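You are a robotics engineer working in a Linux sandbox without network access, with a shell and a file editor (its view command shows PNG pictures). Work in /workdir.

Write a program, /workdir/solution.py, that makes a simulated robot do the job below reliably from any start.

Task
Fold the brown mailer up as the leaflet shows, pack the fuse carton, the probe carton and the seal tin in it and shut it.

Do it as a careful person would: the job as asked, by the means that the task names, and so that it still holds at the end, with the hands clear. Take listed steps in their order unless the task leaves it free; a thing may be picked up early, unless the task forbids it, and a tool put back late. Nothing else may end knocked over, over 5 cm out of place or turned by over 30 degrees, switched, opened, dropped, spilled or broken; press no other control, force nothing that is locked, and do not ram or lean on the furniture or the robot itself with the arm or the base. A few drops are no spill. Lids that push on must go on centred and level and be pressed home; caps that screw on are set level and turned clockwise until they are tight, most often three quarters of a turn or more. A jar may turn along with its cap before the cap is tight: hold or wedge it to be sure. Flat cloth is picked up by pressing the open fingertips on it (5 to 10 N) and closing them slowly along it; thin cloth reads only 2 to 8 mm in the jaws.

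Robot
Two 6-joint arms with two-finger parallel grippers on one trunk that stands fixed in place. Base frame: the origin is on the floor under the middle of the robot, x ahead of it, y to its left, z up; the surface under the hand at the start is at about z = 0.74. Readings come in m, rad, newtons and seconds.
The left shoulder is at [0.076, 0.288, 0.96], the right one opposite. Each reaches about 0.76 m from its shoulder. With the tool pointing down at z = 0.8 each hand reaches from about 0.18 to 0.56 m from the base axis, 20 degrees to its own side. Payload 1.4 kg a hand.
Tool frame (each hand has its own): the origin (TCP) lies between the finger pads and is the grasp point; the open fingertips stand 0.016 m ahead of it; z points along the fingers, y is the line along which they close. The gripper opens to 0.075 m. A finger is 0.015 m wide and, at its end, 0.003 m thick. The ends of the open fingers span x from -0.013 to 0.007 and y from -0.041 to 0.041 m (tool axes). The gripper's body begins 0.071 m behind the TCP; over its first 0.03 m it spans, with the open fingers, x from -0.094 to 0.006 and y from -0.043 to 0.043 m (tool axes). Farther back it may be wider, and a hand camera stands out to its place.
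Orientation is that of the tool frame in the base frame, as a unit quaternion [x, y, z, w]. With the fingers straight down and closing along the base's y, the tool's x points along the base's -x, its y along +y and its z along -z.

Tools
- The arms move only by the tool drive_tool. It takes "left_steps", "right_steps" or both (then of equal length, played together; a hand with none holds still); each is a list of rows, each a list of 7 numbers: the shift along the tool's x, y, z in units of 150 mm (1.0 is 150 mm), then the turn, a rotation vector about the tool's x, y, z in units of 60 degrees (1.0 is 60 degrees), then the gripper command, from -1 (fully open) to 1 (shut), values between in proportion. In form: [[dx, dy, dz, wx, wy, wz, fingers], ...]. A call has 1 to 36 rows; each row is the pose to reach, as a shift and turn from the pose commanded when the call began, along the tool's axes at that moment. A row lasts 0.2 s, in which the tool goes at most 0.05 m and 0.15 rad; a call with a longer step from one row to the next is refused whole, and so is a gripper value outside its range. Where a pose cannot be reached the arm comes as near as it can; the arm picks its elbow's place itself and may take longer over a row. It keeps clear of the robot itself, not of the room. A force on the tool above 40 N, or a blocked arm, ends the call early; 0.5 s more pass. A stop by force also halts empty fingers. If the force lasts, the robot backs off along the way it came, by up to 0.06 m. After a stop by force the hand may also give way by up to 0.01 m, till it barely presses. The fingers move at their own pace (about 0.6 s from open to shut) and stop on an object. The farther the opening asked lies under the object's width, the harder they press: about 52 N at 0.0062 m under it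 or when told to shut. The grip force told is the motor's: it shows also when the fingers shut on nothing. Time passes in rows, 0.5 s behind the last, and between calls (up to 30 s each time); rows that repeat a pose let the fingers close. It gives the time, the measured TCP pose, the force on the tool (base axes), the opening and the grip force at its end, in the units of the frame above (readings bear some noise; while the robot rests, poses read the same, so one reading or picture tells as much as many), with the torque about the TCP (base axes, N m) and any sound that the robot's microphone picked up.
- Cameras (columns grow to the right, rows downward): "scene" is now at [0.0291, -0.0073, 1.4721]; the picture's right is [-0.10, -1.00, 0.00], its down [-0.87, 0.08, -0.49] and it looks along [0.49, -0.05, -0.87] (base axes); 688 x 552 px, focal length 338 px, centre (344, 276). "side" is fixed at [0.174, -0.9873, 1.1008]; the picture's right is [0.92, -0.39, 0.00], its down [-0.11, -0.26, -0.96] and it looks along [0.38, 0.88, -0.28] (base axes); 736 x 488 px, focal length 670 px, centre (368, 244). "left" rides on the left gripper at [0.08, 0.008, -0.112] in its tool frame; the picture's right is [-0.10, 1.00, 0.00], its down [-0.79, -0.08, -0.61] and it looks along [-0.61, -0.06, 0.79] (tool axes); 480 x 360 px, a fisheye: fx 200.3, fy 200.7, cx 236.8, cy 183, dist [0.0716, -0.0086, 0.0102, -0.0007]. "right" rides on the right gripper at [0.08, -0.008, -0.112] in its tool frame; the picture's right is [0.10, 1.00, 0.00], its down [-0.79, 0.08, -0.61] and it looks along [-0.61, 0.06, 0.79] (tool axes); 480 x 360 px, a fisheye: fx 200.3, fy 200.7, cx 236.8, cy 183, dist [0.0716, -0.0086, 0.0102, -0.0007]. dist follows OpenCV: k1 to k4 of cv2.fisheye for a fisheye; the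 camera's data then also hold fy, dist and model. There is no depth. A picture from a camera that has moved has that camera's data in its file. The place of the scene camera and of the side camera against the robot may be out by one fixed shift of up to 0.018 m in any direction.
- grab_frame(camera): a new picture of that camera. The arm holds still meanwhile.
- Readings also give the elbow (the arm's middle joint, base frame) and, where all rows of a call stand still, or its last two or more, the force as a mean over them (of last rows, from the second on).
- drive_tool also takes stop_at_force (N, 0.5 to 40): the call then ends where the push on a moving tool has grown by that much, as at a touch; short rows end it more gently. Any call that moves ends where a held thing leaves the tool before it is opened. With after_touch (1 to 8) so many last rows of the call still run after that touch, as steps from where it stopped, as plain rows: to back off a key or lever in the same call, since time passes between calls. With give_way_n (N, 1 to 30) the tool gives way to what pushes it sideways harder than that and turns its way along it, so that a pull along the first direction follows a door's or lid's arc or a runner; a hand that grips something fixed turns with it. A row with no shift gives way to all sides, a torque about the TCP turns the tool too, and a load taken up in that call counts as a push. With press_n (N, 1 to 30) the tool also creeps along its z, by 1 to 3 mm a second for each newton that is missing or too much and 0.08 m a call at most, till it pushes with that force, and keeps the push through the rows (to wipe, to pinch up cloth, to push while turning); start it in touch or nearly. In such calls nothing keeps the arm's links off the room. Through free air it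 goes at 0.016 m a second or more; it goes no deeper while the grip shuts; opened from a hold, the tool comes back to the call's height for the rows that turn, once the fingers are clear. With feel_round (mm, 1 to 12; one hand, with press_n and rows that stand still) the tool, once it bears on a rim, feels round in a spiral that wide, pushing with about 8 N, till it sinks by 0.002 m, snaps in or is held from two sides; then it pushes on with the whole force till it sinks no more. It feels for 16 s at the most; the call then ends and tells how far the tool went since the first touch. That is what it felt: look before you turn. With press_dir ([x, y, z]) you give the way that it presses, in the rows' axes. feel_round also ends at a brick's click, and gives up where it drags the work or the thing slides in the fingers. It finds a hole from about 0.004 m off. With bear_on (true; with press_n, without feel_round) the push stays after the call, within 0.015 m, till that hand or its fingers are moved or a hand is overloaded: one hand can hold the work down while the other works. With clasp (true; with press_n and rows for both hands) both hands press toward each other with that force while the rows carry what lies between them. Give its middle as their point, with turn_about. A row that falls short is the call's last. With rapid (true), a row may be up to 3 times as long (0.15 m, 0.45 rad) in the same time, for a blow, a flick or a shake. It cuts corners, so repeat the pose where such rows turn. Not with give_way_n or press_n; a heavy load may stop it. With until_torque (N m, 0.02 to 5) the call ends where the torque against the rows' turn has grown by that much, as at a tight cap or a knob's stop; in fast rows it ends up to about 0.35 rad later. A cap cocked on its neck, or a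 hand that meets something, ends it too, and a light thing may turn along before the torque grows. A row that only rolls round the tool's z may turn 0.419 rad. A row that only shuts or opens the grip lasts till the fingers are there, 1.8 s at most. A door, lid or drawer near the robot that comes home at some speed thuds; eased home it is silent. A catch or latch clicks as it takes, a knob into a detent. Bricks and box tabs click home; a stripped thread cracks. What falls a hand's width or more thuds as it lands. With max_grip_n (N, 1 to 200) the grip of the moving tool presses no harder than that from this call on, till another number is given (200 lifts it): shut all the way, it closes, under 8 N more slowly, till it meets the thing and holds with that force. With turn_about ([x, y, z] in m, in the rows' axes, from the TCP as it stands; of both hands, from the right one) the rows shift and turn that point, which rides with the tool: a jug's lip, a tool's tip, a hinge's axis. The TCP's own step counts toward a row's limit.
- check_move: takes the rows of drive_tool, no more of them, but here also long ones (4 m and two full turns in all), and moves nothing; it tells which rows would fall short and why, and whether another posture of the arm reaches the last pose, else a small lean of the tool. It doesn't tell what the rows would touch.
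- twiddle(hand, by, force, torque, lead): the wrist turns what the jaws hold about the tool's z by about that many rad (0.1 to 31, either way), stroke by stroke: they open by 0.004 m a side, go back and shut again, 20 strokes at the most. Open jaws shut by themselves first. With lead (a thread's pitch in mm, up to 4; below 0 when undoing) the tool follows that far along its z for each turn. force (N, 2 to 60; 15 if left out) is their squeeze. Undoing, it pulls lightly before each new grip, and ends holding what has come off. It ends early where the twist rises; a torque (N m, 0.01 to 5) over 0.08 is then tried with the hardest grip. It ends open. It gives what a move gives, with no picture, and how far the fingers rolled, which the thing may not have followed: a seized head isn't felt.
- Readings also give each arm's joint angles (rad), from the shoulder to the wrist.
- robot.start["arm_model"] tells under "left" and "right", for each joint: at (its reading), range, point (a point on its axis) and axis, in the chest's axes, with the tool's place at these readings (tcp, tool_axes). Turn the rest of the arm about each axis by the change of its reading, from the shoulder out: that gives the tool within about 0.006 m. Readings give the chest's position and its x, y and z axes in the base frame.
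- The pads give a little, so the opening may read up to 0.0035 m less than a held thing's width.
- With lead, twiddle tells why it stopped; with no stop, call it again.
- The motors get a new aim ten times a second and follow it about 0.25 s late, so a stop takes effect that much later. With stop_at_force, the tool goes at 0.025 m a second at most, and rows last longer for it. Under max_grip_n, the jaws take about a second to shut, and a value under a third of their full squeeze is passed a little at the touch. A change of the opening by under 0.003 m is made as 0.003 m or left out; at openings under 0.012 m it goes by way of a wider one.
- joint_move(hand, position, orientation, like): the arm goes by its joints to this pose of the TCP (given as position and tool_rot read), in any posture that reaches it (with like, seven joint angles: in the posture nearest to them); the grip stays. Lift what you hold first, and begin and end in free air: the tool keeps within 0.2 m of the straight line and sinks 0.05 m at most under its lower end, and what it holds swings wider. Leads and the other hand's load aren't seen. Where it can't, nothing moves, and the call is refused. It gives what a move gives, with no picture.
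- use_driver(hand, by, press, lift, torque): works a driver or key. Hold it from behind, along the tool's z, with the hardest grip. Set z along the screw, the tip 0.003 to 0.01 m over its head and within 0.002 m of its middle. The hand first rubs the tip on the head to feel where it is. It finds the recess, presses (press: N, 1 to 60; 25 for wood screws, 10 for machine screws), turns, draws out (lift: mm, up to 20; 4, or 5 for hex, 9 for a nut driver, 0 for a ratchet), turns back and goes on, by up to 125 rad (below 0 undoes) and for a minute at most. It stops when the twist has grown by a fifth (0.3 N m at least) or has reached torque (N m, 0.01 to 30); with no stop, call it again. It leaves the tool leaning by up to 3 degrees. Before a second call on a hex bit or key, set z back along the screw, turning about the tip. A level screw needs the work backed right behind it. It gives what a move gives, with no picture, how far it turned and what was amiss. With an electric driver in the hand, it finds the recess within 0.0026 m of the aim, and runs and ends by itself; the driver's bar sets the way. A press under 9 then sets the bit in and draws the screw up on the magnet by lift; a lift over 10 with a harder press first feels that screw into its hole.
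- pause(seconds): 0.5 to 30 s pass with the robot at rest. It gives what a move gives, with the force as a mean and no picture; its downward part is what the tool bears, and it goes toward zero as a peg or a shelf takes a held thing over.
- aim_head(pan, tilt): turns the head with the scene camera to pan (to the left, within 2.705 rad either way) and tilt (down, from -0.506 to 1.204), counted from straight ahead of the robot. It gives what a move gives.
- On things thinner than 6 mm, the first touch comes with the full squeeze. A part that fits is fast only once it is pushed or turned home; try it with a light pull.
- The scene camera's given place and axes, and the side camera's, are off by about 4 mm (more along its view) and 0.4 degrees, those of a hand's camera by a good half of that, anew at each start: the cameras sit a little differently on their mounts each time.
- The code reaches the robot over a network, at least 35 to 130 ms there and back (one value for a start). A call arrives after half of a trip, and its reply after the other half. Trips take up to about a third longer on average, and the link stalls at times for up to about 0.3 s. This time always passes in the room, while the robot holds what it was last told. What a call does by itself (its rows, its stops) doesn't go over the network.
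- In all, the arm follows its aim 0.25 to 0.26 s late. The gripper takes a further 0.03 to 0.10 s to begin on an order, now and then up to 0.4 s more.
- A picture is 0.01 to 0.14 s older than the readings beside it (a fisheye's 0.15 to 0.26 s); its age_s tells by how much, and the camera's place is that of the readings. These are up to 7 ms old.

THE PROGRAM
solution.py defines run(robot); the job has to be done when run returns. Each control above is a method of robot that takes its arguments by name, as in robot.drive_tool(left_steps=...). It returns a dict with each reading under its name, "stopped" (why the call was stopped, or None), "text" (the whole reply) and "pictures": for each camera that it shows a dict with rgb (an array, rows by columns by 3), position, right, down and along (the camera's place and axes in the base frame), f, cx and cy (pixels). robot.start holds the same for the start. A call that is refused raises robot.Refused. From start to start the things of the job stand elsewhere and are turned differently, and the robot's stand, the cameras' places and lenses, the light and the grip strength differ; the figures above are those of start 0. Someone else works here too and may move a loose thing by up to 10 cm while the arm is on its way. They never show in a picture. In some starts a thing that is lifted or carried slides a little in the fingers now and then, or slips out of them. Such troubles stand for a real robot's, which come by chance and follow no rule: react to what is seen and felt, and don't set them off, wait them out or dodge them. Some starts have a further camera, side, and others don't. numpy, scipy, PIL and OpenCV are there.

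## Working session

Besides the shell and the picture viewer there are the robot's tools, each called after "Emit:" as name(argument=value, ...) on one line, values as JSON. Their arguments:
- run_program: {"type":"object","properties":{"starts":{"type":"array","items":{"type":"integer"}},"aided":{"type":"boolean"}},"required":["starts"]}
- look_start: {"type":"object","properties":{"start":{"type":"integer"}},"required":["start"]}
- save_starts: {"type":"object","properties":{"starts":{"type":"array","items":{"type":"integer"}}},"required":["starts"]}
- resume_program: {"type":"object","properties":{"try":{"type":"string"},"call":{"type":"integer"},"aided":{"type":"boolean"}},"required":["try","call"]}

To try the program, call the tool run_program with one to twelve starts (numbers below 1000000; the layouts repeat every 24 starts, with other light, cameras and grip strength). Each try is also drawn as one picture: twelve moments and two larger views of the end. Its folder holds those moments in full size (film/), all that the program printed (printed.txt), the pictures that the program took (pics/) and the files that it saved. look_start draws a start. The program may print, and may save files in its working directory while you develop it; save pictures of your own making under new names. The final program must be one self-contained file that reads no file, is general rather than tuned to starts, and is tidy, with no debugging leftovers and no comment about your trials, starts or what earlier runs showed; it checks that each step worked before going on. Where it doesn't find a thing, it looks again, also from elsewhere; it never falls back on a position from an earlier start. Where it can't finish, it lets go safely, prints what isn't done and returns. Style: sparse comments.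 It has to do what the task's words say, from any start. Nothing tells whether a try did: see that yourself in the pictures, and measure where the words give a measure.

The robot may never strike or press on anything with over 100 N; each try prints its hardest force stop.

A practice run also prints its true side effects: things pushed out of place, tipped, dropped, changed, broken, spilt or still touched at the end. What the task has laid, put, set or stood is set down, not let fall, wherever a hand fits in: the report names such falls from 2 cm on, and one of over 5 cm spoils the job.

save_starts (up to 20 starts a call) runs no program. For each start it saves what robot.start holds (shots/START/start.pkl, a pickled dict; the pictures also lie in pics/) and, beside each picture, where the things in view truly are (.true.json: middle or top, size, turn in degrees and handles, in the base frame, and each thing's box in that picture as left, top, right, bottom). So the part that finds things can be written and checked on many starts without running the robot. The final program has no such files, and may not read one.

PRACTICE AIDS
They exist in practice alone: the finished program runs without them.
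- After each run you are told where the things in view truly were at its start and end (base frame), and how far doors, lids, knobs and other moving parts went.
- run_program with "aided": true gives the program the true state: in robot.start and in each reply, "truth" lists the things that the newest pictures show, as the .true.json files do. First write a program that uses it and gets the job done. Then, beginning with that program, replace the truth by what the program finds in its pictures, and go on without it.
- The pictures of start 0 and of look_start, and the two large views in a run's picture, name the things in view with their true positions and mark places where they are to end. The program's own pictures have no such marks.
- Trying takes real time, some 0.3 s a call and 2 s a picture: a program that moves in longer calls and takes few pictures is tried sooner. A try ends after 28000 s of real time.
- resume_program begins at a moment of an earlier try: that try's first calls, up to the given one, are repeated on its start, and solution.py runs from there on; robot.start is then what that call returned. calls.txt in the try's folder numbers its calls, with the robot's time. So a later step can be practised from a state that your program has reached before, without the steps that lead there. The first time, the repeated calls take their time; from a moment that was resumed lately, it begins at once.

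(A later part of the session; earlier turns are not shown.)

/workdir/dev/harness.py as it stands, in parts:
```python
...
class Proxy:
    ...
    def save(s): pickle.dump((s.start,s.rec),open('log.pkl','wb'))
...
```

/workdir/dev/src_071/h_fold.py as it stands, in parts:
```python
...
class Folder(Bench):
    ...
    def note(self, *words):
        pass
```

Emit:
run_program(starts=[188,212,193,196,197,198,199,204,205,207,213,214])

```text
start 188: the program ran to its end; ended at 1358 s after 637 calls; force stops 2, the hardest at 42 N; side effects: none; picture: runs/072_start188/film.png
truly, at the start (base frame, m): brown mailer middle [0.504, 0.062, 0.741], turned 139.0 degrees; fuse carton middle [0.356, 0.361, 0.748], turned -115.0 degrees; brown mailer inside top [0.501, 0.059, 0.743], turned 139.0 degrees; probe carton middle [0.655, 0.267, 0.75], turned -76.0 degrees; seal tin middle [0.575, -0.431, 0.748], turned 88.0 degrees; brown mailer tuck flap middle [0.32, -0.149, 0.741], turned to -0.0 degrees (shut 90.0, open 0.0); brown mailer right wall top middle [0.376, 0.173, 0.741], turned to 0.0 degrees (shut 90.0, open 0.0); brown mailer right inner wall middle [0.348, 0.197, 0.741], turned to 0.0 degrees (shut 90.0, open 0.0); brown mailer right outer wall middle [0.404, 0.149, 0.741], turned to 0.0 degrees (shut 90.0, open 0.0); brown mailer lid middle [0.38, -0.081, 0.741], turned to -0.0 degrees (shut 90.0, open 0.0); brown mailer right back ear middle [0.35, 0.071, 0.741], turned to 0.0 degrees (shut 90.0, open 0.0); brown mailer right lid wing middle [0.294, -0.008, 0.741], turned to 0.0 degrees (shut 90.0, open 0.0); brown mailer right front ear middle [0.473, 0.213, 0.741], turned to -0.0 degrees (shut 90.0, open 0.0); brown mailer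 left lid wing middle [0.464, -0.155, 0.741], turned to 0.0 degrees (shut 90.0, open 0.0); brown mailer back wall middle [0.441, -0.01, 0.741], turned to -0.0 degrees (shut 90.0, open 0.0); brown mailer front wall middle [0.567, 0.133, 0.741], turned to 0.0 degrees (shut 90.0, open 0.0)
truly, at the end (base frame, m): brown mailer middle [0.386, 0.007, 0.741], turned -92.0 degrees; fuse carton middle [0.389, 0.056, 0.751], turned 174.0 degrees; brown mailer inside top [0.39, 0.006, 0.743], turned -92.0 degrees; probe carton middle [0.396, 0.006, 0.753], turned -2.0 degrees; seal tin middle [0.406, -0.046, 0.751], turned 77.0 degrees
truly, parts that move: brown mailer tuck flap turns from 90 (shut) to 0 (open) degrees: -0 at the start, -0 to 116.9 on the way, 88.4 at the end; brown mailer right wall top turns from 90 (shut) to 0 (open) degrees: 0 at the start, 0 to 89.9 on the way, 88.3 at the end; brown mailer right inner wall turns from 90 (shut) to 0 (open) degrees: 0 at the start, 0 to 122.9 on the way, 91.1 at the end; brown mailer right outer wall turns from 90 (shut) to 0 (open) degrees: 0 at the start, -0.2 to 91.6 on the way, 89.6 at the end; brown mailer lid turns from 90 (shut) to 0 (open) degrees: -0 at the start, -6.6 to 91.2 on the way, 91.2 at the end; brown mailer right back ear turns from 90 (shut) to 0 (open) degrees: 0 at the start, -5.7 to 140.9 on the way, 89.6 at the end; brown mailer right lid wing turns from 90 (shut) to 0 (open) degrees: 0 at the start, 0 to 161.2 on the way, 95 at the end; brown mailer right front ear turns from 90 (shut) to 0 (open) degrees: -0 at the start, -1.4 to 144.7 on the way, 89.5 at the end
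The mailer is folded, packed and shut.

start 212: the program ran to its end; ended at 1358 s after 640 calls; force stops 0; side effects: none; picture: runs/072_start212/film.png
truly, at the start (base frame, m): brown mailer middle [0.504, 0.062, 0.741], turned 139.0 degrees; fuse carton middle [0.356, 0.361, 0.748], turned -115.0 degrees; brown mailer inside top [0.501, 0.059, 0.743], turned 139.0 degrees; probe carton middle [0.655, 0.267, 0.75], turned -76.0 degrees; seal tin middle [0.575, -0.431, 0.748], turned 88.0 degrees; brown mailer tuck flap middle [0.32, -0.149, 0.741], turned to -0.0 degrees (shut 90.0, open 0.0); brown mailer lid middle [0.38, -0.081, 0.741], turned to -0.0 degrees (shut 90.0, open 0.0); brown mailer right lid wing middle [0.294, -0.008, 0.741], turned to 0.0 degrees (shut 90.0, open 0.0); brown mailer left lid wing middle [0.464, -0.155, 0.741], turned to 0.0 degrees (shut 90.0, open 0.0); brown mailer back wall middle [0.441, -0.01, 0.741], turned to -0.0 degrees (shut 90.0, open 0.0); brown mailer right back ear middle [0.35, 0.071, 0.741], turned to 0.0 degrees (shut 90.0, open 0.0); brown mailer right inner wall middle [0.348, 0.197, 0.741], turned to 0.0 degrees (shut 90.0, open 0.0); brown mailer right wall top middle [0.376, 0.173, 0.741], turned to 0.0 degrees (shut 90.0, open 0.0); brown mailer left back ear middle [0.535, -0.09, 0.741], turned to 0.0 degrees (shut 90.0, open 0.0); brown mailer right outer wall middle [0.404, 0.149, 0.741], turned to 0.0 degrees (shut 90.0, open 0.0); brown mailer right front ear middle [0.473, 0.213, 0.741], turned to -0.0 degrees (shut 90.0, open 0.0)
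truly, at the end (base frame, m): brown mailer middle [0.387, 0.007, 0.741], turned -91.0 degrees; fuse carton middle [0.387, 0.054, 0.751], turned 178.0 degrees; brown mailer inside top [0.391, 0.007, 0.743], turned -91.0 degrees; probe carton middle [0.395, 0.004, 0.753], turned -1.0 degrees; seal tin middle [0.408, -0.043, 0.751], turned 78.0 degrees
truly, parts that move: brown mailer tuck flap turns from 90 (shut) to 0 (open) degrees: -0 at the start, -0 to 115 on the way, 88.2 at the end; brown mailer lid turns from 90 (shut) to 0 (open) degrees: -0 at the start, -6.4 to 91.4 on the way, 91.4 at the end; brown mailer right lid wing turns from 90 (shut) to 0 (open) degrees: 0 at the start, 0 to 159.7 on the way, 94.7 at the end; brown mailer left lid wing turns from 90 (shut) to 0 (open) degrees: 0 at the start, 0 to 162.3 on the way, 96.6 at the end; brown mailer back wall turns from 90 (shut) to 0 (open) degrees: -0 at the start, -0 to 138.1 on the way, 90.8 at the end; brown mailer right back ear turns from 90 (shut) to 0 (open) degrees: 0 at the start, -6.5 to 143.1 on the way, 89.6 at the end; brown mailer right inner wall turns from 90 (shut) to 0 (open) degrees: 0 at the start, -0.1 to 121.9 on the way, 91 at the end; brown mailer right wall top turns from 90 (shut) to 0 (open) degrees: 0 at the start, -0.1 to 90.5 on the way, 88.4 at the end
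The mailer is folded, packed and shut.

start 193: the program ran to its end; ended at 1475 s after 677 calls; force stops 1, the hardest at 40 N; side effects: none; picture: runs/072_start193/film.png
truly, at the start (base frame, m): brown mailer middle [0.402, -0.114, 0.741], turned 134.0 degrees; fuse carton middle [0.393, 0.317, 0.748], turned -30.0 degrees; brown mailer inside top [0.4, -0.117, 0.743], turned 134.0 degrees; probe carton middle [0.301, 0.219, 0.75], turned 100.0 degrees; seal tin middle [0.355, -0.422, 0.748], turned -98.0 degrees; brown mailer back wall middle [0.334, -0.181, 0.741], turned to -0.0 degrees (shut 90.0, open 0.0); brown mailer right inner wall middle [0.258, 0.034, 0.741], turned to 0.0 degrees (shut 90.0, open 0.0); brown mailer right front ear middle [0.384, 0.039, 0.741], turned to -0.0 degrees (shut 90.0, open 0.0); brown mailer right wall top middle [0.284, 0.007, 0.741], turned to 0.0 degrees (shut 90.0, open 0.0); brown mailer left back ear middle [0.421, -0.268, 0.741], turned to 0.0 degrees (shut 90.0, open 0.0); brown mailer lid middle [0.267, -0.246, 0.741], turned to -0.0 degrees (shut 90.0, open 0.0); brown mailer right back ear middle [0.249, -0.092, 0.741], turned to 0.0 degrees (shut 90.0, open 0.0); brown mailer right outer wall middle [0.31, -0.019, 0.741], turned to 0.0 degrees (shut 90.0, open 0.0); brown mailer left outer wall middle [0.495, -0.209, 0.741], turned to 0.0 degrees (shut 90.0, open 0.0); brown mailer left lid wing middle [0.345, -0.327, 0.741], turned to 0.0 degrees (shut 90.0, open 0.0); brown mailer front wall middle [0.471, -0.048, 0.741], turned to 0.0 degrees (shut 90.0, open 0.0)
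truly, at the end (base frame, m): brown mailer middle [0.381, 0.013, 0.741], turned -90.0 degrees; fuse carton middle [0.386, 0.061, 0.751], turned -6.0 degrees; brown mailer inside top [0.385, 0.013, 0.743], turned -90.0 degrees; probe carton middle [0.385, 0.012, 0.753], turned 180.0 degrees; seal tin middle [0.402, -0.036, 0.751], turned -38.0 degrees
truly, parts that move: brown mailer back wall turns from 90 (shut) to 0 (open) degrees: -0 at the start, -0 to 139.7 on the way, 90.9 at the end; brown mailer right inner wall turns from 90 (shut) to 0 (open) degrees: 0 at the start, 0 to 116.4 on the way, 91.4 at the end; brown mailer right front ear turns from 90 (shut) to 0 (open) degrees: -0 at the start, -2.7 to 144.2 on the way, 89.5 at the end; brown mailer right wall top turns from 90 (shut) to 0 (open) degrees: 0 at the start, 0 to 90.1 on the way, 88 at the end; brown mailer left back ear turns from 90 (shut) to 0 (open) degrees: 0 at the start, -1.2 to 142.9 on the way, 89.6 at the end; brown mailer lid turns from 90 (shut) to 0 (open) degrees: -0 at the start, -5.2 to 91.3 on the way, 91.3 at the end; brown mailer right back ear turns from 90 (shut) to 0 (open) degrees: 0 at the start, -9.9 to 144.8 on the way, 89.6 at the end; brown mailer right outer wall turns from 90 (shut) to 0 (open) degrees: 0 at the start, 0 to 90.6 on the way, 89.6 at the end
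The mailer is folded, packed and shut.

start 196: the program ran to its end; ended at 1558 s after 714 calls; force stops 0; side effects: none; picture: runs/072_start196/film.png
truly, at the start (base frame, m): brown mailer middle [0.468, 0.086, 0.741], turned -168.0 degrees; fuse carton middle [0.368, 0.311, 0.748], turned 111.0 degrees; brown mailer inside top [0.469, 0.082, 0.743], turned -168.0 degrees; probe carton middle [0.265, 0.3, 0.75], turned -173.0 degrees; seal tin middle [0.284, -0.147, 0.748], turned 82.0 degrees; brown mailer right inner wall middle [0.266, 0.043, 0.741], turned to 0.0 degrees (shut 90.0, open 0.0); brown mailer right wall top middle [0.302, 0.051, 0.741], turned to 0.0 degrees (shut 90.0, open 0.0); brown mailer right outer wall middle [0.339, 0.059, 0.741], turned to 0.0 degrees (shut 90.0, open 0.0); brown mailer right back ear middle [0.368, -0.031, 0.741], turned to 0.0 degrees (shut 90.0, open 0.0); brown mailer right front ear middle [0.329, 0.153, 0.741], turned to -0.0 degrees (shut 90.0, open 0.0); brown mailer right lid wing middle [0.398, -0.123, 0.741], turned to 0.0 degrees (shut 90.0, open 0.0); brown mailer front wall middle [0.448, 0.179, 0.741], turned to 0.0 degrees (shut 90.0, open 0.0); brown mailer back wall middle [0.488, -0.007, 0.741], turned to -0.0 degrees (shut 90.0, open 0.0); brown mailer lid middle [0.508, -0.099, 0.741], turned to -0.0 degrees (shut 90.0, open 0.0); brown mailer left front ear middle [0.569, 0.204, 0.741], turned to -0.0 degrees (shut 90.0, open 0.0); brown mailer tuck flap middle [0.526, -0.187, 0.741], turned to -0.0 degrees (shut 90.0, open 0.0)
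truly, at the end (base frame, m): brown mailer middle [0.387, -0.002, 0.741], turned -93.0 degrees; fuse carton middle [0.388, 0.047, 0.751], turned -6.0 degrees; brown mailer inside top [0.391, -0.002, 0.743], turned -93.0 degrees; probe carton middle [0.39, -0.001, 0.753], turned 175.0 degrees; seal tin middle [0.403, -0.049, 0.751], turned 88.0 degrees
truly, parts that move: brown mailer right inner wall turns from 90 (shut) to 0 (open) degrees: 0 at the start, -0.7 to 115.4 on the way, 90.3 at the end; brown mailer right wall top turns from 90 (shut) to 0 (open) degrees: 0 at the start, -0.8 to 91.1 on the way, 89.1 at the end; brown mailer right outer wall turns from 90 (shut) to 0 (open) degrees: 0 at the start, 0 to 91 on the way, 89.6 at the end; brown mailer right back ear turns from 90 (shut) to 0 (open) degrees: 0 at the start, -10 to 144.8 on the way, 89.6 at the end; brown mailer right front ear turns from 90 (shut) to 0 (open) degrees: -0 at the start, -8.5 to 143.1 on the way, 89.5 at the end; brown mailer right lid wing turns from 90 (shut) to 0 (open) degrees: 0 at the start, 0 to 162.9 on the way, 96.9 at the end; brown mailer front wall turns from 90 (shut) to 0 (open) degrees: 0 at the start, 0 to 139.4 on the way, 89.3 at the end; brown mailer back wall turns from 90 (shut) to 0 (open) degrees: -0 at the start, -0 to 139.8 on the way, 90.9 at the end
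Trying to fold the front wall: the right hand has no room.
Trying to pack the fuse carton: the fuse carton is not in the jaws.
The mailer is folded, packed and shut.

start 197: the program ran to its end; ended at 1395 s after 642 calls; force stops 0; side effects: none; picture: runs/072_start197/film.png
truly, at the start (base frame, m): brown mailer middle [0.32, -0.07, 0.741], turned -81.0 degrees; fuse carton middle [0.407, 0.237, 0.748], turned 41.0 degrees; brown mailer inside top [0.324, -0.069, 0.743], turned -81.0 degrees; probe carton middle [0.556, 0.205, 0.75], turned -152.0 degrees; seal tin middle [0.392, -0.41, 0.748], turned 14.0 degrees; brown mailer left outer wall middle [0.299, 0.061, 0.741], turned to 0.0 degrees (shut 90.0, open 0.0); brown mailer left wall top middle [0.293, 0.098, 0.741], turned to 0.0 degrees (shut 90.0, open 0.0); brown mailer right front ear middle [0.247, -0.206, 0.741], turned to -0.0 degrees (shut 90.0, open 0.0); brown mailer left front ear middle [0.207, 0.036, 0.741], turned to -0.0 degrees (shut 90.0, open 0.0); brown mailer right outer wall middle [0.342, -0.201, 0.741], turned to 0.0 degrees (shut 90.0, open 0.0); brown mailer left inner wall middle [0.287, 0.134, 0.741], turned to 0.0 degrees (shut 90.0, open 0.0); brown mailer right wall top middle [0.348, -0.238, 0.741], turned to 0.0 degrees (shut 90.0, open 0.0); brown mailer front wall middle [0.226, -0.085, 0.741], turned to 0.0 degrees (shut 90.0, open 0.0); brown mailer right inner wall middle [0.354, -0.274, 0.741], turned to 0.0 degrees (shut 90.0, open 0.0); brown mailer left back ear middle [0.393, 0.066, 0.741], turned to 0.0 degrees (shut 90.0, open 0.0); brown mailer right back ear middle [0.433, -0.175, 0.741], turned to 0.0 degrees (shut 90.0, open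 0.0)
truly, at the end (base frame, m): brown mailer middle [0.367, 0.008, 0.741], turned -89.0 degrees; fuse carton middle [0.371, 0.055, 0.751], turned -6.0 degrees; brown mailer inside top [0.371, 0.008, 0.743], turned -89.0 degrees; probe carton middle [0.37, 0.005, 0.753], turned 180.0 degrees; seal tin middle [0.389, -0.041, 0.751], turned 104.0 degrees
truly, parts that move: brown mailer left outer wall turns from 90 (shut) to 0 (open) degrees: 0 at the start, 0 to 90.4 on the way, 89.6 at the end; brown mailer left wall top turns from 90 (shut) to 0 (open) degrees: 0 at the start, -0.1 to 98.2 on the way, 90.9 at the end; brown mailer right front ear turns from 90 (shut) to 0 (open) degrees: -0 at the start, -1.4 to 143.2 on the way, 89.5 at the end; brown mailer left front ear turns from 90 (shut) to 0 (open) degrees: -0 at the start, -3.3 to 142.2 on the way, 89.5 at the end; brown mailer right outer wall turns from 90 (shut) to 0 (open) degrees: 0 at the start, 0 to 91.1 on the way, 89.6 at the end; brown mailer left inner wall turns from 90 (shut) to 0 (open) degrees: 0 at the start, 0 to 106.1 on the way, 88.5 at the end; brown mailer right wall top turns from 90 (shut) to 0 (open) degrees: 0 at the start, -0.1 to 90.7 on the way, 88.6 at the end; brown mailer front wall turns from 90 (shut) to 0 (open) degrees: 0 at the start, 0 to 136.2 on the way, 89.3 at the end
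The mailer is folded, packed and shut.

start 198: the program ran to its end; ended at 1435 s after 653 calls; force stops 0; side effects: none; picture: runs/072_start198/film.png
truly, at the start (base frame, m): brown mailer middle [0.402, -0.066, 0.741], turned -75.0 degrees; fuse carton middle [0.464, 0.174, 0.748], turned -93.0 degrees; brown mailer inside top [0.405, -0.065, 0.743], turned -75.0 degrees; probe carton middle [0.489, 0.39, 0.75], turned -74.0 degrees; seal tin middle [0.359, -0.39, 0.748], turned -78.0 degrees; brown mailer front wall middle [0.31, -0.09, 0.741], turned to 0.0 degrees (shut 90.0, open 0.0); brown mailer left inner wall middle [0.349, 0.134, 0.741], turned to 0.0 degrees (shut 90.0, open 0.0); brown mailer left wall top middle [0.358, 0.098, 0.741], turned to 0.0 degrees (shut 90.0, open 0.0); brown mailer left outer wall middle [0.368, 0.062, 0.741], turned to 0.0 degrees (shut 90.0, open 0.0); brown mailer right front ear middle [0.342, -0.208, 0.741], turned to -0.0 degrees (shut 90.0, open 0.0); brown mailer left front ear middle [0.279, 0.028, 0.741], turned to -0.0 degrees (shut 90.0, open 0.0); brown mailer right outer wall middle [0.436, -0.194, 0.741], turned to 0.0 degrees (shut 90.0, open 0.0); brown mailer left back ear middle [0.461, 0.077, 0.741], turned to 0.0 degrees (shut 90.0, open 0.0); brown mailer right wall top middle [0.445, -0.23, 0.741], turned to 0.0 degrees (shut 90.0, open 0.0); brown mailer back wall middle [0.494, -0.041, 0.741], turned to -0.0 degrees (shut 90.0, open 0.0); brown mailer right inner wall middle [0.455, -0.266, 0.741], turned to 0.0 degrees (shut 90.0, open 0.0)
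truly, at the end (base frame, m): brown mailer middle [0.388, 0.01, 0.741], turned -92.0 degrees; fuse carton middle [0.393, 0.056, 0.751], turned 172.0 degrees; brown mailer inside top [0.392, 0.01, 0.743], turned -92.0 degrees; probe carton middle [0.389, 0.008, 0.753], turned 178.0 degrees; seal tin middle [0.407, -0.04, 0.751], turned -11.0 degrees
truly, parts that move: brown mailer front wall turns from 90 (shut) to 0 (open) degrees: 0 at the start, 0 to 139.3 on the way, 89.2 at the end; brown mailer left inner wall turns from 90 (shut) to 0 (open) degrees: 0 at the start, -0.1 to 109.4 on the way, 89.2 at the end; brown mailer left wall top turns from 90 (shut) to 0 (open) degrees: 0 at the start, 0 to 98.3 on the way, 90.2 at the end; brown mailer left outer wall turns from 90 (shut) to 0 (open) degrees: 0 at the start, 0 to 90.4 on the way, 89.6 at the end; brown mailer right front ear turns from 90 (shut) to 0 (open) degrees: -0 at the start, -9 to 142.2 on the way, 89.5 at the end; brown mailer left front ear turns from 90 (shut) to 0 (open) degrees: -0 at the start, -9 to 143.4 on the way, 89.5 at the end; brown mailer right outer wall turns from 90 (shut) to 0 (open) degrees: 0 at the start, 0 to 91.4 on the way, 89.6 at the end; brown mailer left back ear turns from 90 (shut) to 0 (open) degrees: 0 at the start, -1.1 to 141.3 on the way, 89.6 at the end
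The mailer is folded, packed and shut.

start 199: the program ran to its end; ended at 1533 s after 696 calls; force stops 0; side effects: none; picture: runs/072_start199/film.png
truly, at the start (base frame, m): brown mailer middle [0.367, 0.039, 0.741], turned 37.0 degrees; fuse carton middle [0.343, 0.433, 0.748], turned -144.0 degrees; brown mailer inside top [0.365, 0.042, 0.743], turned 37.0 degrees; probe carton middle [0.42, 0.349, 0.75], turned 92.0 degrees; seal tin middle [0.328, -0.216, 0.748], turned 68.0 degrees; brown mailer left outer wall middle [0.261, -0.04, 0.741], turned to 0.0 degrees (shut 90.0, open 0.0); brown mailer left wall top middle [0.231, -0.062, 0.741], turned to 0.0 degrees (shut 90.0, open 0.0); brown mailer right lid wing middle [0.344, 0.259, 0.741], turned to 0.0 degrees (shut 90.0, open 0.0); brown mailer left inner wall middle [0.202, -0.084, 0.741], turned to 0.0 degrees (shut 90.0, open 0.0); brown mailer tuck flap middle [0.2, 0.263, 0.741], turned to -0.0 degrees (shut 90.0, open 0.0); brown mailer left front ear middle [0.325, -0.11, 0.741], turned to -0.0 degrees (shut 90.0, open 0.0); brown mailer lid middle [0.254, 0.191, 0.741], turned to -0.0 degrees (shut 90.0, open 0.0); brown mailer left back ear middle [0.213, 0.041, 0.741], turned to 0.0 degrees (shut 90.0, open 0.0); brown mailer right back ear middle [0.409, 0.188, 0.741], turned to 0.0 degrees (shut 90.0, open 0.0); brown mailer back wall middle [0.31, 0.116, 0.741], turned to -0.0 degrees (shut 90.0, open 0.0); brown mailer front wall middle [0.424, -0.037, 0.741], turned to 0.0 degrees (shut 90.0, open 0.0)
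truly, at the end (base frame, m): brown mailer middle [0.389, 0.0, 0.741], turned -91.0 degrees; fuse carton middle [0.391, 0.046, 0.751], turned 176.0 degrees; brown mailer inside top [0.393, 0.0, 0.743], turned -91.0 degrees; probe carton middle [0.392, -0.001, 0.753], turned 0.0 degrees; seal tin middle [0.41, -0.047, 0.751], turned 54.0 degrees
truly, parts that move: brown mailer left outer wall turns from 90 (shut) to 0 (open) degrees: 0 at the start, 0 to 90.4 on the way, 89.6 at the end; brown mailer left wall top turns from 90 (shut) to 0 (open) degrees: 0 at the start, -0.1 to 98.1 on the way, 90.6 at the end; brown mailer right lid wing turns from 90 (shut) to 0 (open) degrees: 0 at the start, 0 to 157.2 on the way, 93.6 at the end; brown mailer left inner wall turns from 90 (shut) to 0 (open) degrees: 0 at the start, 0 to 109.5 on the way, 88.8 at the end; brown mailer tuck flap turns from 90 (shut) to 0 (open) degrees: -0 at the start, -0 to 114.9 on the way, 88.2 at the end; brown mailer left front ear turns from 90 (shut) to 0 (open) degrees: -0 at the start, -10 to 143.4 on the way, 89.5 at the end; brown mailer lid turns from 90 (shut) to 0 (open) degrees: -0 at the start, -6.8 to 91.4 on the way, 91.4 at the end; brown mailer left back ear turns from 90 (shut) to 0 (open) degrees: 0 at the start, -1.1 to 143.1 on the way, 89.6 at the end
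The mailer is folded, packed and shut.

start 204: the program ran to its end; ended at 1430 s after 650 calls; force stops 0; side effects: none; picture: runs/072_start204/film.png
truly, at the start (base frame, m): brown mailer middle [0.514, -0.094, 0.741], turned 140.0 degrees; fuse carton middle [0.332, 0.157, 0.748], turned -5.0 degrees; brown mailer inside top [0.511, -0.097, 0.743], turned 140.0 degrees; probe carton middle [0.373, 0.347, 0.75], turned -31.0 degrees; seal tin middle [0.367, -0.457, 0.748], turned -140.0 degrees; brown mailer right lid wing middle [0.306, -0.168, 0.741], turned to 0.0 degrees (shut 90.0, open 0.0); brown mailer lid middle [0.392, -0.24, 0.741], turned to -0.0 degrees (shut 90.0, open 0.0); brown mailer right inner wall middle [0.355, 0.038, 0.741], turned to 0.0 degrees (shut 90.0, open 0.0); brown mailer tuck flap middle [0.335, -0.309, 0.741], turned to -0.0 degrees (shut 90.0, open 0.0); brown mailer right wall top middle [0.383, 0.014, 0.741], turned to 0.0 degrees (shut 90.0, open 0.0); brown mailer right back ear middle [0.359, -0.088, 0.741], turned to 0.0 degrees (shut 90.0, open 0.0); brown mailer back wall middle [0.452, -0.168, 0.741], turned to -0.0 degrees (shut 90.0, open 0.0); brown mailer right outer wall middle [0.412, -0.01, 0.741], turned to 0.0 degrees (shut 90.0, open 0.0); brown mailer right front ear middle [0.48, 0.056, 0.741], turned to -0.0 degrees (shut 90.0, open 0.0); brown mailer left lid wing middle [0.478, -0.312, 0.741], turned to 0.0 degrees (shut 90.0, open 0.0); brown mailer left back ear middle [0.547, -0.245, 0.741], turned to 0.0 degrees (shut 90.0, open 0.0)
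truly, at the end (base frame, m): brown mailer middle [0.391, 0.001, 0.741], turned -89.0 degrees; fuse carton middle [0.396, 0.047, 0.751], turned -1.0 degrees; brown mailer inside top [0.395, 0.001, 0.743], turned -89.0 degrees; probe carton middle [0.392, -0.004, 0.753], turned 1.0 degrees; seal tin middle [0.412, -0.051, 0.751], turned -48.0 degrees
truly, parts that move: brown mailer right lid wing turns from 90 (shut) to 0 (open) degrees: 0 at the start, -0.2 to 160 on the way, 95.2 at the end; brown mailer lid turns from 90 (shut) to 0 (open) degrees: -0 at the start, -4 to 91.5 on the way, 91.5 at the end; brown mailer right inner wall turns from 90 (shut) to 0 (open) degrees: 0 at the start, -0.1 to 111.7 on the way, 91.5 at the end; brown mailer tuck flap turns from 90 (shut) to 0 (open) degrees: -0 at the start, -0 to 114.8 on the way, 88.1 at the end; brown mailer right wall top turns from 90 (shut) to 0 (open) degrees: 0 at the start, -0.1 to 90 on the way, 87.9 at the end; brown mailer right back ear turns from 90 (shut) to 0 (open) degrees: 0 at the start, -9 to 142.7 on the way, 89.6 at the end; brown mailer back wall turns from 90 (shut) to 0 (open) degrees: -0 at the start, -0 to 139.3 on the way, 90.7 at the end; brown mailer right outer wall turns from 90 (shut) to 0 (open) degrees: 0 at the start, 0 to 91.6 on the way, 89.6 at the end
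Trying to pack the fuse carton: the fuse carton is not in the jaws.
The mailer is folded, packed and shut.

start 205: the program ran to its end; ended at 1338 s after 611 calls; force stops 0; side effects: none; picture: runs/072_start205/film.png
truly, at the start (base frame, m): brown mailer middle [0.486, 0.099, 0.741], turned 144.0 degrees; fuse carton middle [0.412, 0.351, 0.748], turned -171.0 degrees; brown mailer inside top [0.483, 0.096, 0.743], turned 144.0 degrees; probe carton middle [0.362, 0.468, 0.75], turned 24.0 degrees; seal tin middle [0.219, -0.217, 0.748], turned 145.0 degrees; brown mailer right lid wing middle [0.282, 0.013, 0.741], turned to 0.0 degrees (shut 90.0, open 0.0); brown mailer tuck flap middle [0.319, -0.126, 0.741], turned to -0.0 degrees (shut 90.0, open 0.0); brown mailer lid middle [0.373, -0.053, 0.741], turned to -0.0 degrees (shut 90.0, open 0.0); brown mailer right back ear middle [0.331, 0.096, 0.741], turned to 0.0 degrees (shut 90.0, open 0.0); brown mailer right inner wall middle [0.319, 0.222, 0.741], turned to 0.0 degrees (shut 90.0, open 0.0); brown mailer back wall middle [0.429, 0.022, 0.741], turned to -0.0 degrees (shut 90.0, open 0.0); brown mailer right wall top middle [0.349, 0.2, 0.741], turned to 0.0 degrees (shut 90.0, open 0.0); brown mailer right outer wall middle [0.379, 0.178, 0.741], turned to 0.0 degrees (shut 90.0, open 0.0); brown mailer left lid wing middle [0.463, -0.12, 0.741], turned to 0.0 degrees (shut 90.0, open 0.0); brown mailer right front ear middle [0.443, 0.248, 0.741], turned to -0.0 degrees (shut 90.0, open 0.0); brown mailer left back ear middle [0.528, -0.049, 0.741], turned to 0.0 degrees (shut 90.0, open 0.0)
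truly, at the end (base frame, m): brown mailer middle [0.376, 0.014, 0.741], turned -91.0 degrees; fuse carton middle [0.378, 0.059, 0.751], turned 175.0 degrees; brown mailer inside top [0.38, 0.014, 0.743], turned -91.0 degrees; probe carton middle [0.38, 0.012, 0.753], turned 2.0 degrees; seal tin middle [0.397, -0.033, 0.751], turned -149.0 degrees
truly, parts that move: brown mailer right lid wing turns from 90 (shut) to 0 (open) degrees: 0 at the start, 0 to 157.5 on the way, 93.7 at the end; brown mailer tuck flap turns from 90 (shut) to 0 (open) degrees: -0 at the start, -0 to 117.6 on the way, 88.5 at the end; brown mailer lid turns from 90 (shut) to 0 (open) degrees: -0 at the start, -6.9 to 91.1 on the way, 91.1 at the end; brown mailer right back ear turns from 90 (shut) to 0 (open) degrees: 0 at the start, -4.4 to 140.4 on the way, 89.6 at the end; brown mailer right inner wall turns from 90 (shut) to 0 (open) degrees: 0 at the start, 0 to 123.2 on the way, 91.4 at the end; brown mailer back wall turns from 90 (shut) to 0 (open) degrees: -0 at the start, -0 to 136.9 on the way, 91.1 at the end; brown mailer right wall top turns from 90 (shut) to 0 (open) degrees: 0 at the start, 0 to 90.4 on the way, 88 at the end; brown mailer right outer wall turns from 90 (shut) to 0 (open) degrees: 0 at the start, 0 to 91.7 on the way, 89.6 at the end
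The mailer is folded, packed and shut.

start 207: the program ran to its end; ended at 1539 s after 677 calls; force stops 0; side effects: none; picture: runs/072_start207/film.png
truly, at the start (base frame, m): brown mailer middle [0.393, 0.013, 0.741], turned -17.0 degrees; fuse carton middle [0.236, 0.221, 0.748], turned -16.0 degrees; brown mailer inside top [0.394, 0.017, 0.743], turned -17.0 degrees; probe carton middle [0.251, 0.372, 0.75], turned -53.0 degrees; seal tin middle [0.33, -0.198, 0.748], turned 59.0 degrees; brown mailer front wall middle [0.366, -0.078, 0.741], turned to 0.0 degrees (shut 90.0, open 0.0); brown mailer left front ear middle [0.249, -0.043, 0.741], turned to -0.0 degrees (shut 90.0, open 0.0); brown mailer left outer wall middle [0.266, 0.051, 0.741], turned to 0.0 degrees (shut 90.0, open 0.0); brown mailer right front ear middle [0.483, -0.112, 0.741], turned to -0.0 degrees (shut 90.0, open 0.0); brown mailer left wall top middle [0.23, 0.061, 0.741], turned to 0.0 degrees (shut 90.0, open 0.0); brown mailer left lid wing middle [0.339, 0.227, 0.741], turned to 0.0 degrees (shut 90.0, open 0.0); brown mailer left inner wall middle [0.195, 0.072, 0.741], turned to 0.0 degrees (shut 90.0, open 0.0); brown mailer right outer wall middle [0.52, -0.025, 0.741], turned to 0.0 degrees (shut 90.0, open 0.0); brown mailer back wall middle [0.42, 0.105, 0.741], turned to -0.0 degrees (shut 90.0, open 0.0); brown mailer left back ear middle [0.302, 0.138, 0.741], turned to 0.0 degrees (shut 90.0, open 0.0); brown mailer right wall top middle [0.556, -0.035, 0.741], turned to 0.0 degrees (shut 90.0, open 0.0)
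truly, at the end (base frame, m): brown mailer middle [0.377, 0.004, 0.741], turned -92.0 degrees; fuse carton middle [0.38, 0.052, 0.751], turned -5.0 degrees; brown mailer inside top [0.381, 0.004, 0.743], turned -92.0 degrees; probe carton middle [0.378, 0.004, 0.753], turned -2.0 degrees; seal tin middle [0.398, -0.043, 0.751], turned 50.0 degrees
truly, parts that move: brown mailer front wall turns from 90 (shut) to 0 (open) degrees: 0 at the start, 0 to 138.5 on the way, 89.5 at the end; brown mailer left front ear turns from 90 (shut) to 0 (open) degrees: -0 at the start, -7.5 to 141.6 on the way, 89.5 at the end; brown mailer left outer wall turns from 90 (shut) to 0 (open) degrees: 0 at the start, 0 to 90.4 on the way, 89.6 at the end; brown mailer right front ear turns from 90 (shut) to 0 (open) degrees: -0 at the start, -6.2 to 146.4 on the way, 89.5 at the end; brown mailer left wall top turns from 90 (shut) to 0 (open) degrees: 0 at the start, -0.1 to 98.1 on the way, 90.7 at the end; brown mailer left lid wing turns from 90 (shut) to 0 (open) degrees: 0 at the start, 0 to 156.5 on the way, 93.1 at the end; brown mailer left inner wall turns from 90 (shut) to 0 (open) degrees: 0 at the start, 0 to 106.9 on the way, 88.7 at the end; brown mailer right outer wall turns from 90 (shut) to 0 (open) degrees: 0 at the start, 0 to 90.8 on the way, 89.6 at the end
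The mailer is folded, packed and shut.

start 213: the program ran to its end; ended at 1468 s after 675 calls; force stops 1, the hardest at 41 N; side effects: none; picture: runs/072_start213/film.png
truly, at the start (base frame, m): brown mailer middle [0.424, -0.088, 0.741], turned -49.0 degrees; fuse carton middle [0.378, 0.264, 0.748], turned -20.0 degrees; brown mailer inside top [0.427, -0.086, 0.743], turned -49.0 degrees; probe carton middle [0.447, 0.333, 0.75], turned 4.0 degrees; seal tin middle [0.378, -0.396, 0.748], turned 39.0 degrees; brown mailer left inner wall middle [0.289, 0.068, 0.741], turned to 0.0 degrees (shut 90.0, open 0.0); brown mailer left wall top middle [0.313, 0.04, 0.741], turned to 0.0 degrees (shut 90.0, open 0.0); brown mailer left outer wall middle [0.338, 0.012, 0.741], turned to 0.0 degrees (shut 90.0, open 0.0); brown mailer left back ear middle [0.415, 0.066, 0.741], turned to 0.0 degrees (shut 90.0, open 0.0); brown mailer left front ear middle [0.273, -0.057, 0.741], turned to -0.0 degrees (shut 90.0, open 0.0); brown mailer front wall middle [0.352, -0.151, 0.741], turned to 0.0 degrees (shut 90.0, open 0.0); brown mailer left lid wing middle [0.495, 0.121, 0.741], turned to 0.0 degrees (shut 90.0, open 0.0); brown mailer back wall middle [0.497, -0.026, 0.741], turned to -0.0 degrees (shut 90.0, open 0.0); brown mailer right front ear middle [0.433, -0.243, 0.741], turned to -0.0 degrees (shut 90.0, open 0.0); brown mailer lid middle [0.568, 0.036, 0.741], turned to -0.0 degrees (shut 90.0, open 0.0); brown mailer right outer wall middle [0.511, -0.189, 0.741], turned to 0.0 degrees (shut 90.0, open 0.0)
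truly, at the end (base frame, m): brown mailer middle [0.371, -0.002, 0.741], turned -91.0 degrees; fuse carton middle [0.373, 0.047, 0.751], turned -5.0 degrees; brown mailer inside top [0.375, -0.002, 0.743], turned -91.0 degrees; probe carton middle [0.372, -0.002, 0.753], turned 0.0 degrees; seal tin middle [0.39, -0.048, 0.751], turned 107.0 degrees
truly, parts that move: brown mailer left inner wall turns from 90 (shut) to 0 (open) degrees: 0 at the start, 0 to 106.4 on the way, 88.9 at the end; brown mailer left wall top turns from 90 (shut) to 0 (open) degrees: 0 at the start, 0 to 98 on the way, 90.5 at the end; brown mailer left outer wall turns from 90 (shut) to 0 (open) degrees: 0 at the start, 0 to 90.4 on the way, 89.6 at the end; brown mailer left back ear turns from 90 (shut) to 0 (open) degrees: 0 at the start, -1.2 to 140.4 on the way, 89.6 at the end; brown mailer left front ear turns from 90 (shut) to 0 (open) degrees: -0 at the start, -7.5 to 145.5 on the way, 89.5 at the end; brown mailer front wall turns from 90 (shut) to 0 (open) degrees: 0 at the start, 0 to 138.5 on the way, 89.3 at the end; brown mailer left lid wing turns from 90 (shut) to 0 (open) degrees: 0 at the start, 0 to 159.4 on the way, 94.8 at the end; brown mailer back wall turns from 90 (shut) to 0 (open) degrees: -0 at the start, -0 to 137.8 on the way, 91.1 at the end
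The mailer is folded, packed and shut.

start 214: the program ran to its end; ended at 1434 s after 638 calls; force stops 1, the hardest at 43 N; side effects: none; picture: runs/072_start214/film.png
truly, at the start (base frame, m): brown mailer middle [0.491, 0.052, 0.741], turned 28.0 degrees; fuse carton middle [0.459, 0.489, 0.748], turned -75.0 degrees; brown mailer inside top [0.489, 0.056, 0.743], turned 28.0 degrees; probe carton middle [0.317, 0.448, 0.75], turned 100.0 degrees; seal tin middle [0.406, -0.345, 0.748], turned 101.0 degrees; brown mailer left inner wall middle [0.309, -0.046, 0.741], turned to 0.0 degrees (shut 90.0, open 0.0); brown mailer tuck flap middle [0.358, 0.298, 0.741], turned to -0.0 degrees (shut 90.0, open 0.0); brown mailer left wall top middle [0.341, -0.029, 0.741], turned to 0.0 degrees (shut 90.0, open 0.0); brown mailer left outer wall middle [0.374, -0.011, 0.741], turned to 0.0 degrees (shut 90.0, open 0.0); brown mailer lid middle [0.401, 0.219, 0.741], turned to -0.0 degrees (shut 90.0, open 0.0); brown mailer left back ear middle [0.338, 0.077, 0.741], turned to 0.0 degrees (shut 90.0, open 0.0); brown mailer left lid wing middle [0.302, 0.166, 0.741], turned to 0.0 degrees (shut 90.0, open 0.0); brown mailer left front ear middle [0.428, -0.089, 0.741], turned to -0.0 degrees (shut 90.0, open 0.0); brown mailer right lid wing middle [0.5, 0.273, 0.741], turned to 0.0 degrees (shut 90.0, open 0.0); brown mailer back wall middle [0.446, 0.136, 0.741], turned to -0.0 degrees (shut 90.0, open 0.0); brown mailer right back ear middle [0.554, 0.193, 0.741], turned to 0.0 degrees (shut 90.0, open 0.0)
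truly, at the end (base frame, m): brown mailer middle [0.384, -0.001, 0.741], turned -92.0 degrees; fuse carton middle [0.39, 0.044, 0.751], turned 174.0 degrees; brown mailer inside top [0.388, -0.001, 0.743], turned -92.0 degrees; probe carton middle [0.386, -0.002, 0.753], turned -1.0 degrees; seal tin middle [0.399, -0.05, 0.751], turned 168.0 degrees
truly, parts that move: brown mailer left inner wall turns from 90 (shut) to 0 (open) degrees: 0 at the start, 0 to 109.5 on the way, 88.9 at the end; brown mailer tuck flap turns from 90 (shut) to 0 (open) degrees: -0 at the start, -0 to 116.8 on the way, 88.3 at the end; brown mailer left wall top turns from 90 (shut) to 0 (open) degrees: 0 at the start, -0.1 to 98.1 on the way, 90.5 at the end; brown mailer left outer wall turns from 90 (shut) to 0 (open) degrees: 0 at the start, 0 to 90.4 on the way, 89.6 at the end; brown mailer lid turns from 90 (shut) to 0 (open) degrees: -0 at the start, -6.9 to 91.3 on the way, 91.3 at the end; brown mailer left back ear turns from 90 (shut) to 0 (open) degrees: 0 at the start, -1.2 to 142 on the way, 89.6 at the end; brown mailer left lid wing turns from 90 (shut) to 0 (open) degrees: 0 at the start, 0 to 161 on the way, 95 at the end; brown mailer left front ear turns from 90 (shut) to 0 (open) degrees: -0 at the start, -11.4 to 142.5 on the way, 89.5 at the end
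The mailer is folded, packed and shut.
```

```bash
cd /workdir; cmp solution.py runs/072_start214/solution.py && echo "solution.py is the tested build"; cp solution.py dev/final_072.py
grep -n -E "^import|^from|open\(|pickle|json|truth|imwrite|\.save\(" solution.py; grep -n "print(" solution.py; grep -n "#" solution.py | cut -c1-170; grep -n -A4 "def note" solution.py; grep -c "\.note(" solution.py
python3 - <<'EOF'
from PIL import Image
import glob
runs=[188,212,193,196,197,198,199,204,205,207,213,214]
W=Image.new('RGB',(4*400,3*400))
for i,s in enumerate(runs):
    l=Image.open(sorted(glob.glob(f'/workdir/runs/072_start{s}/pics/*_left.png'))[-1]).convert('RGB').crop((140,60,340,200)).resize((400,200),Image.LANCZOS)
    sc=Image.open(sorted(glob.glob(f'/workdir/runs/072_start{s}/pics/*_scene.png'))[-1]).convert('RGB').crop((264,235,424,315)).resize((400,200),Image.LANCZOS)
    W.paste(sc,(i%4*400,i//4*400)); W.paste(l,(i%4*400,i//4*400+200))
W.save('/workdir/pics/m.png')
EOF
```

```text
solution.py is the tested build
2:import re
3:from contextlib import suppress
4:from functools import cache, partial
5:from heapq import heappop, heappush
6:from itertools import permutations, product
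7:from math import hypot
9:import cv2
10:import numpy as np
11:from scipy.linalg import block_diag
12:from scipy.spatial import ConvexHull
13:from scipy.spatial.distance import cdist
14:from scipy.spatial.transform import Rotation
2126:                print(f"Trying to {what}: {trouble}.")
2496:        print("The mailer is folded, packed and shut.")
2498:        print(f"Stopped: {trouble}. Not done: {', '.join(name for name, _ in stages)}.")
2502:            print("The hands could not be taken back.")
16:# Lengths are in mm, angles in degrees (joint angles in rad), forces in N.
185:# The mailer's frame: origin under the middle of its floor, x toward its right wall, y toward its lid.
315:# Convex pieces of a gripper in its tool frame; the finger is the +y one, shut.
1871:STRETCH = 25.0  # the reach that an arm must have to spare at a grasp
0
```

View /workdir/pics/m.png

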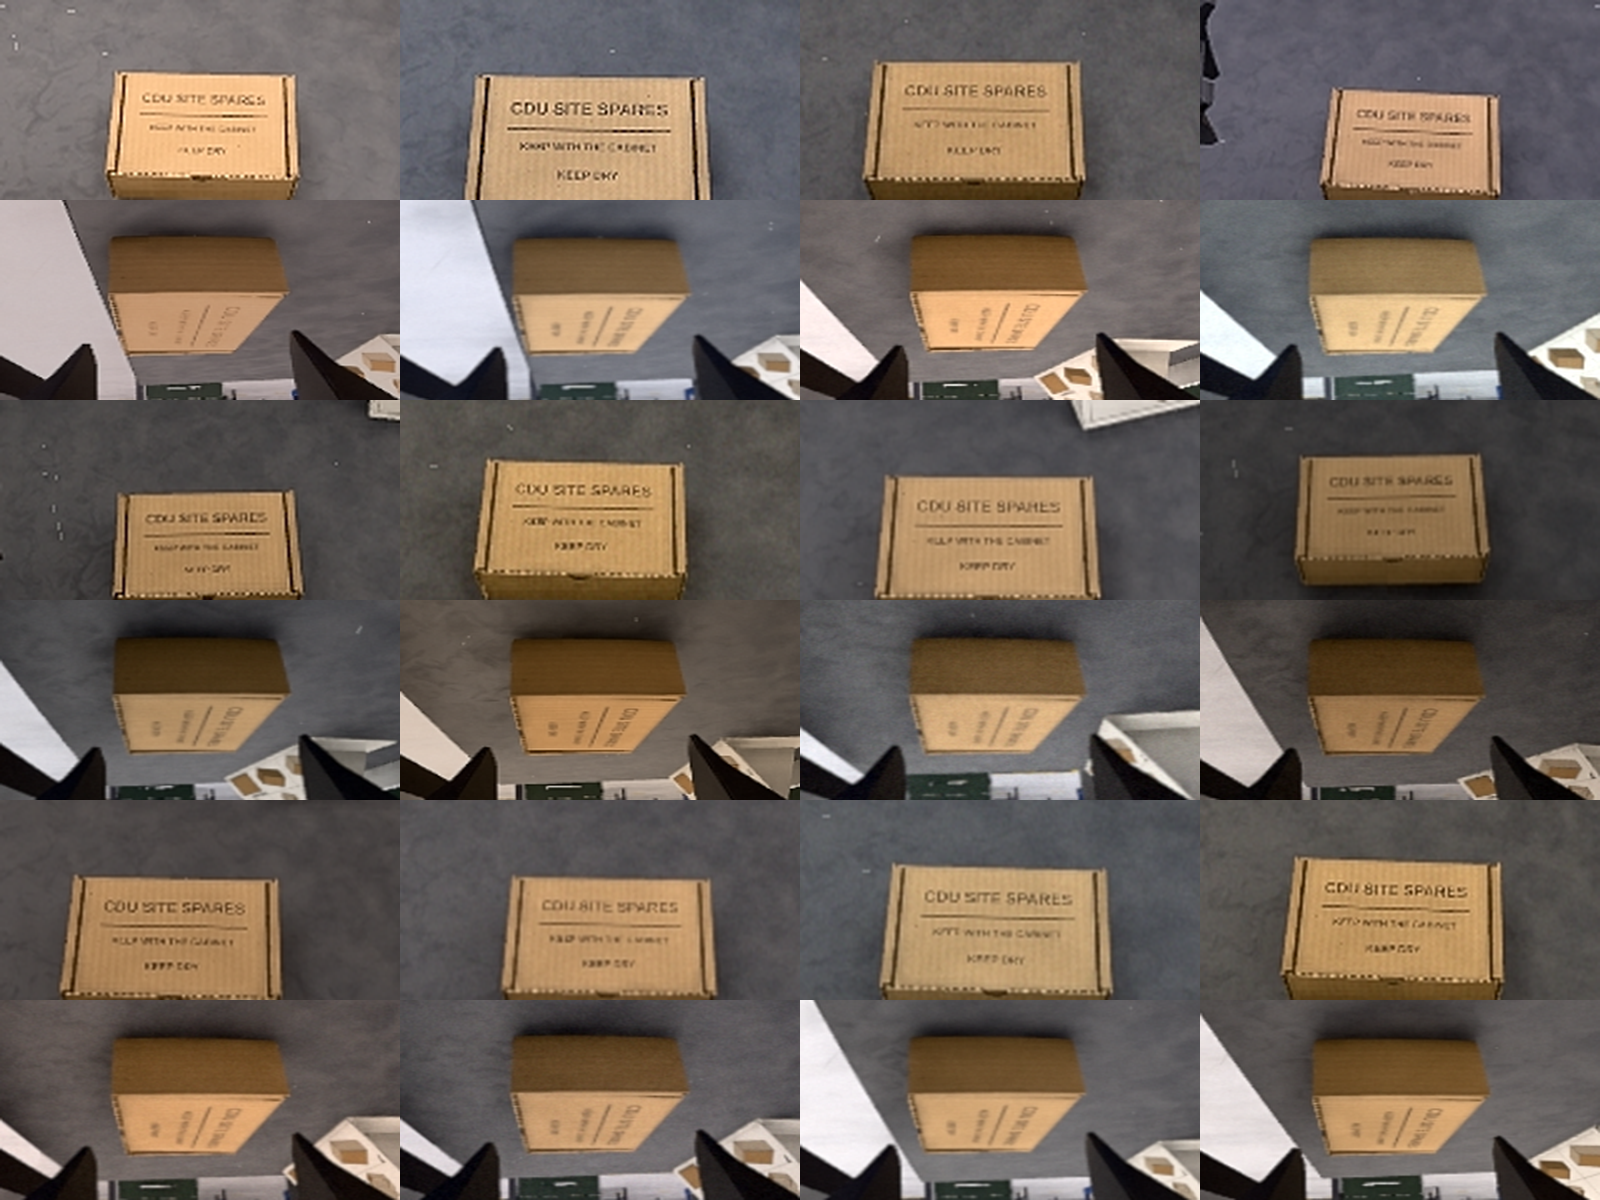

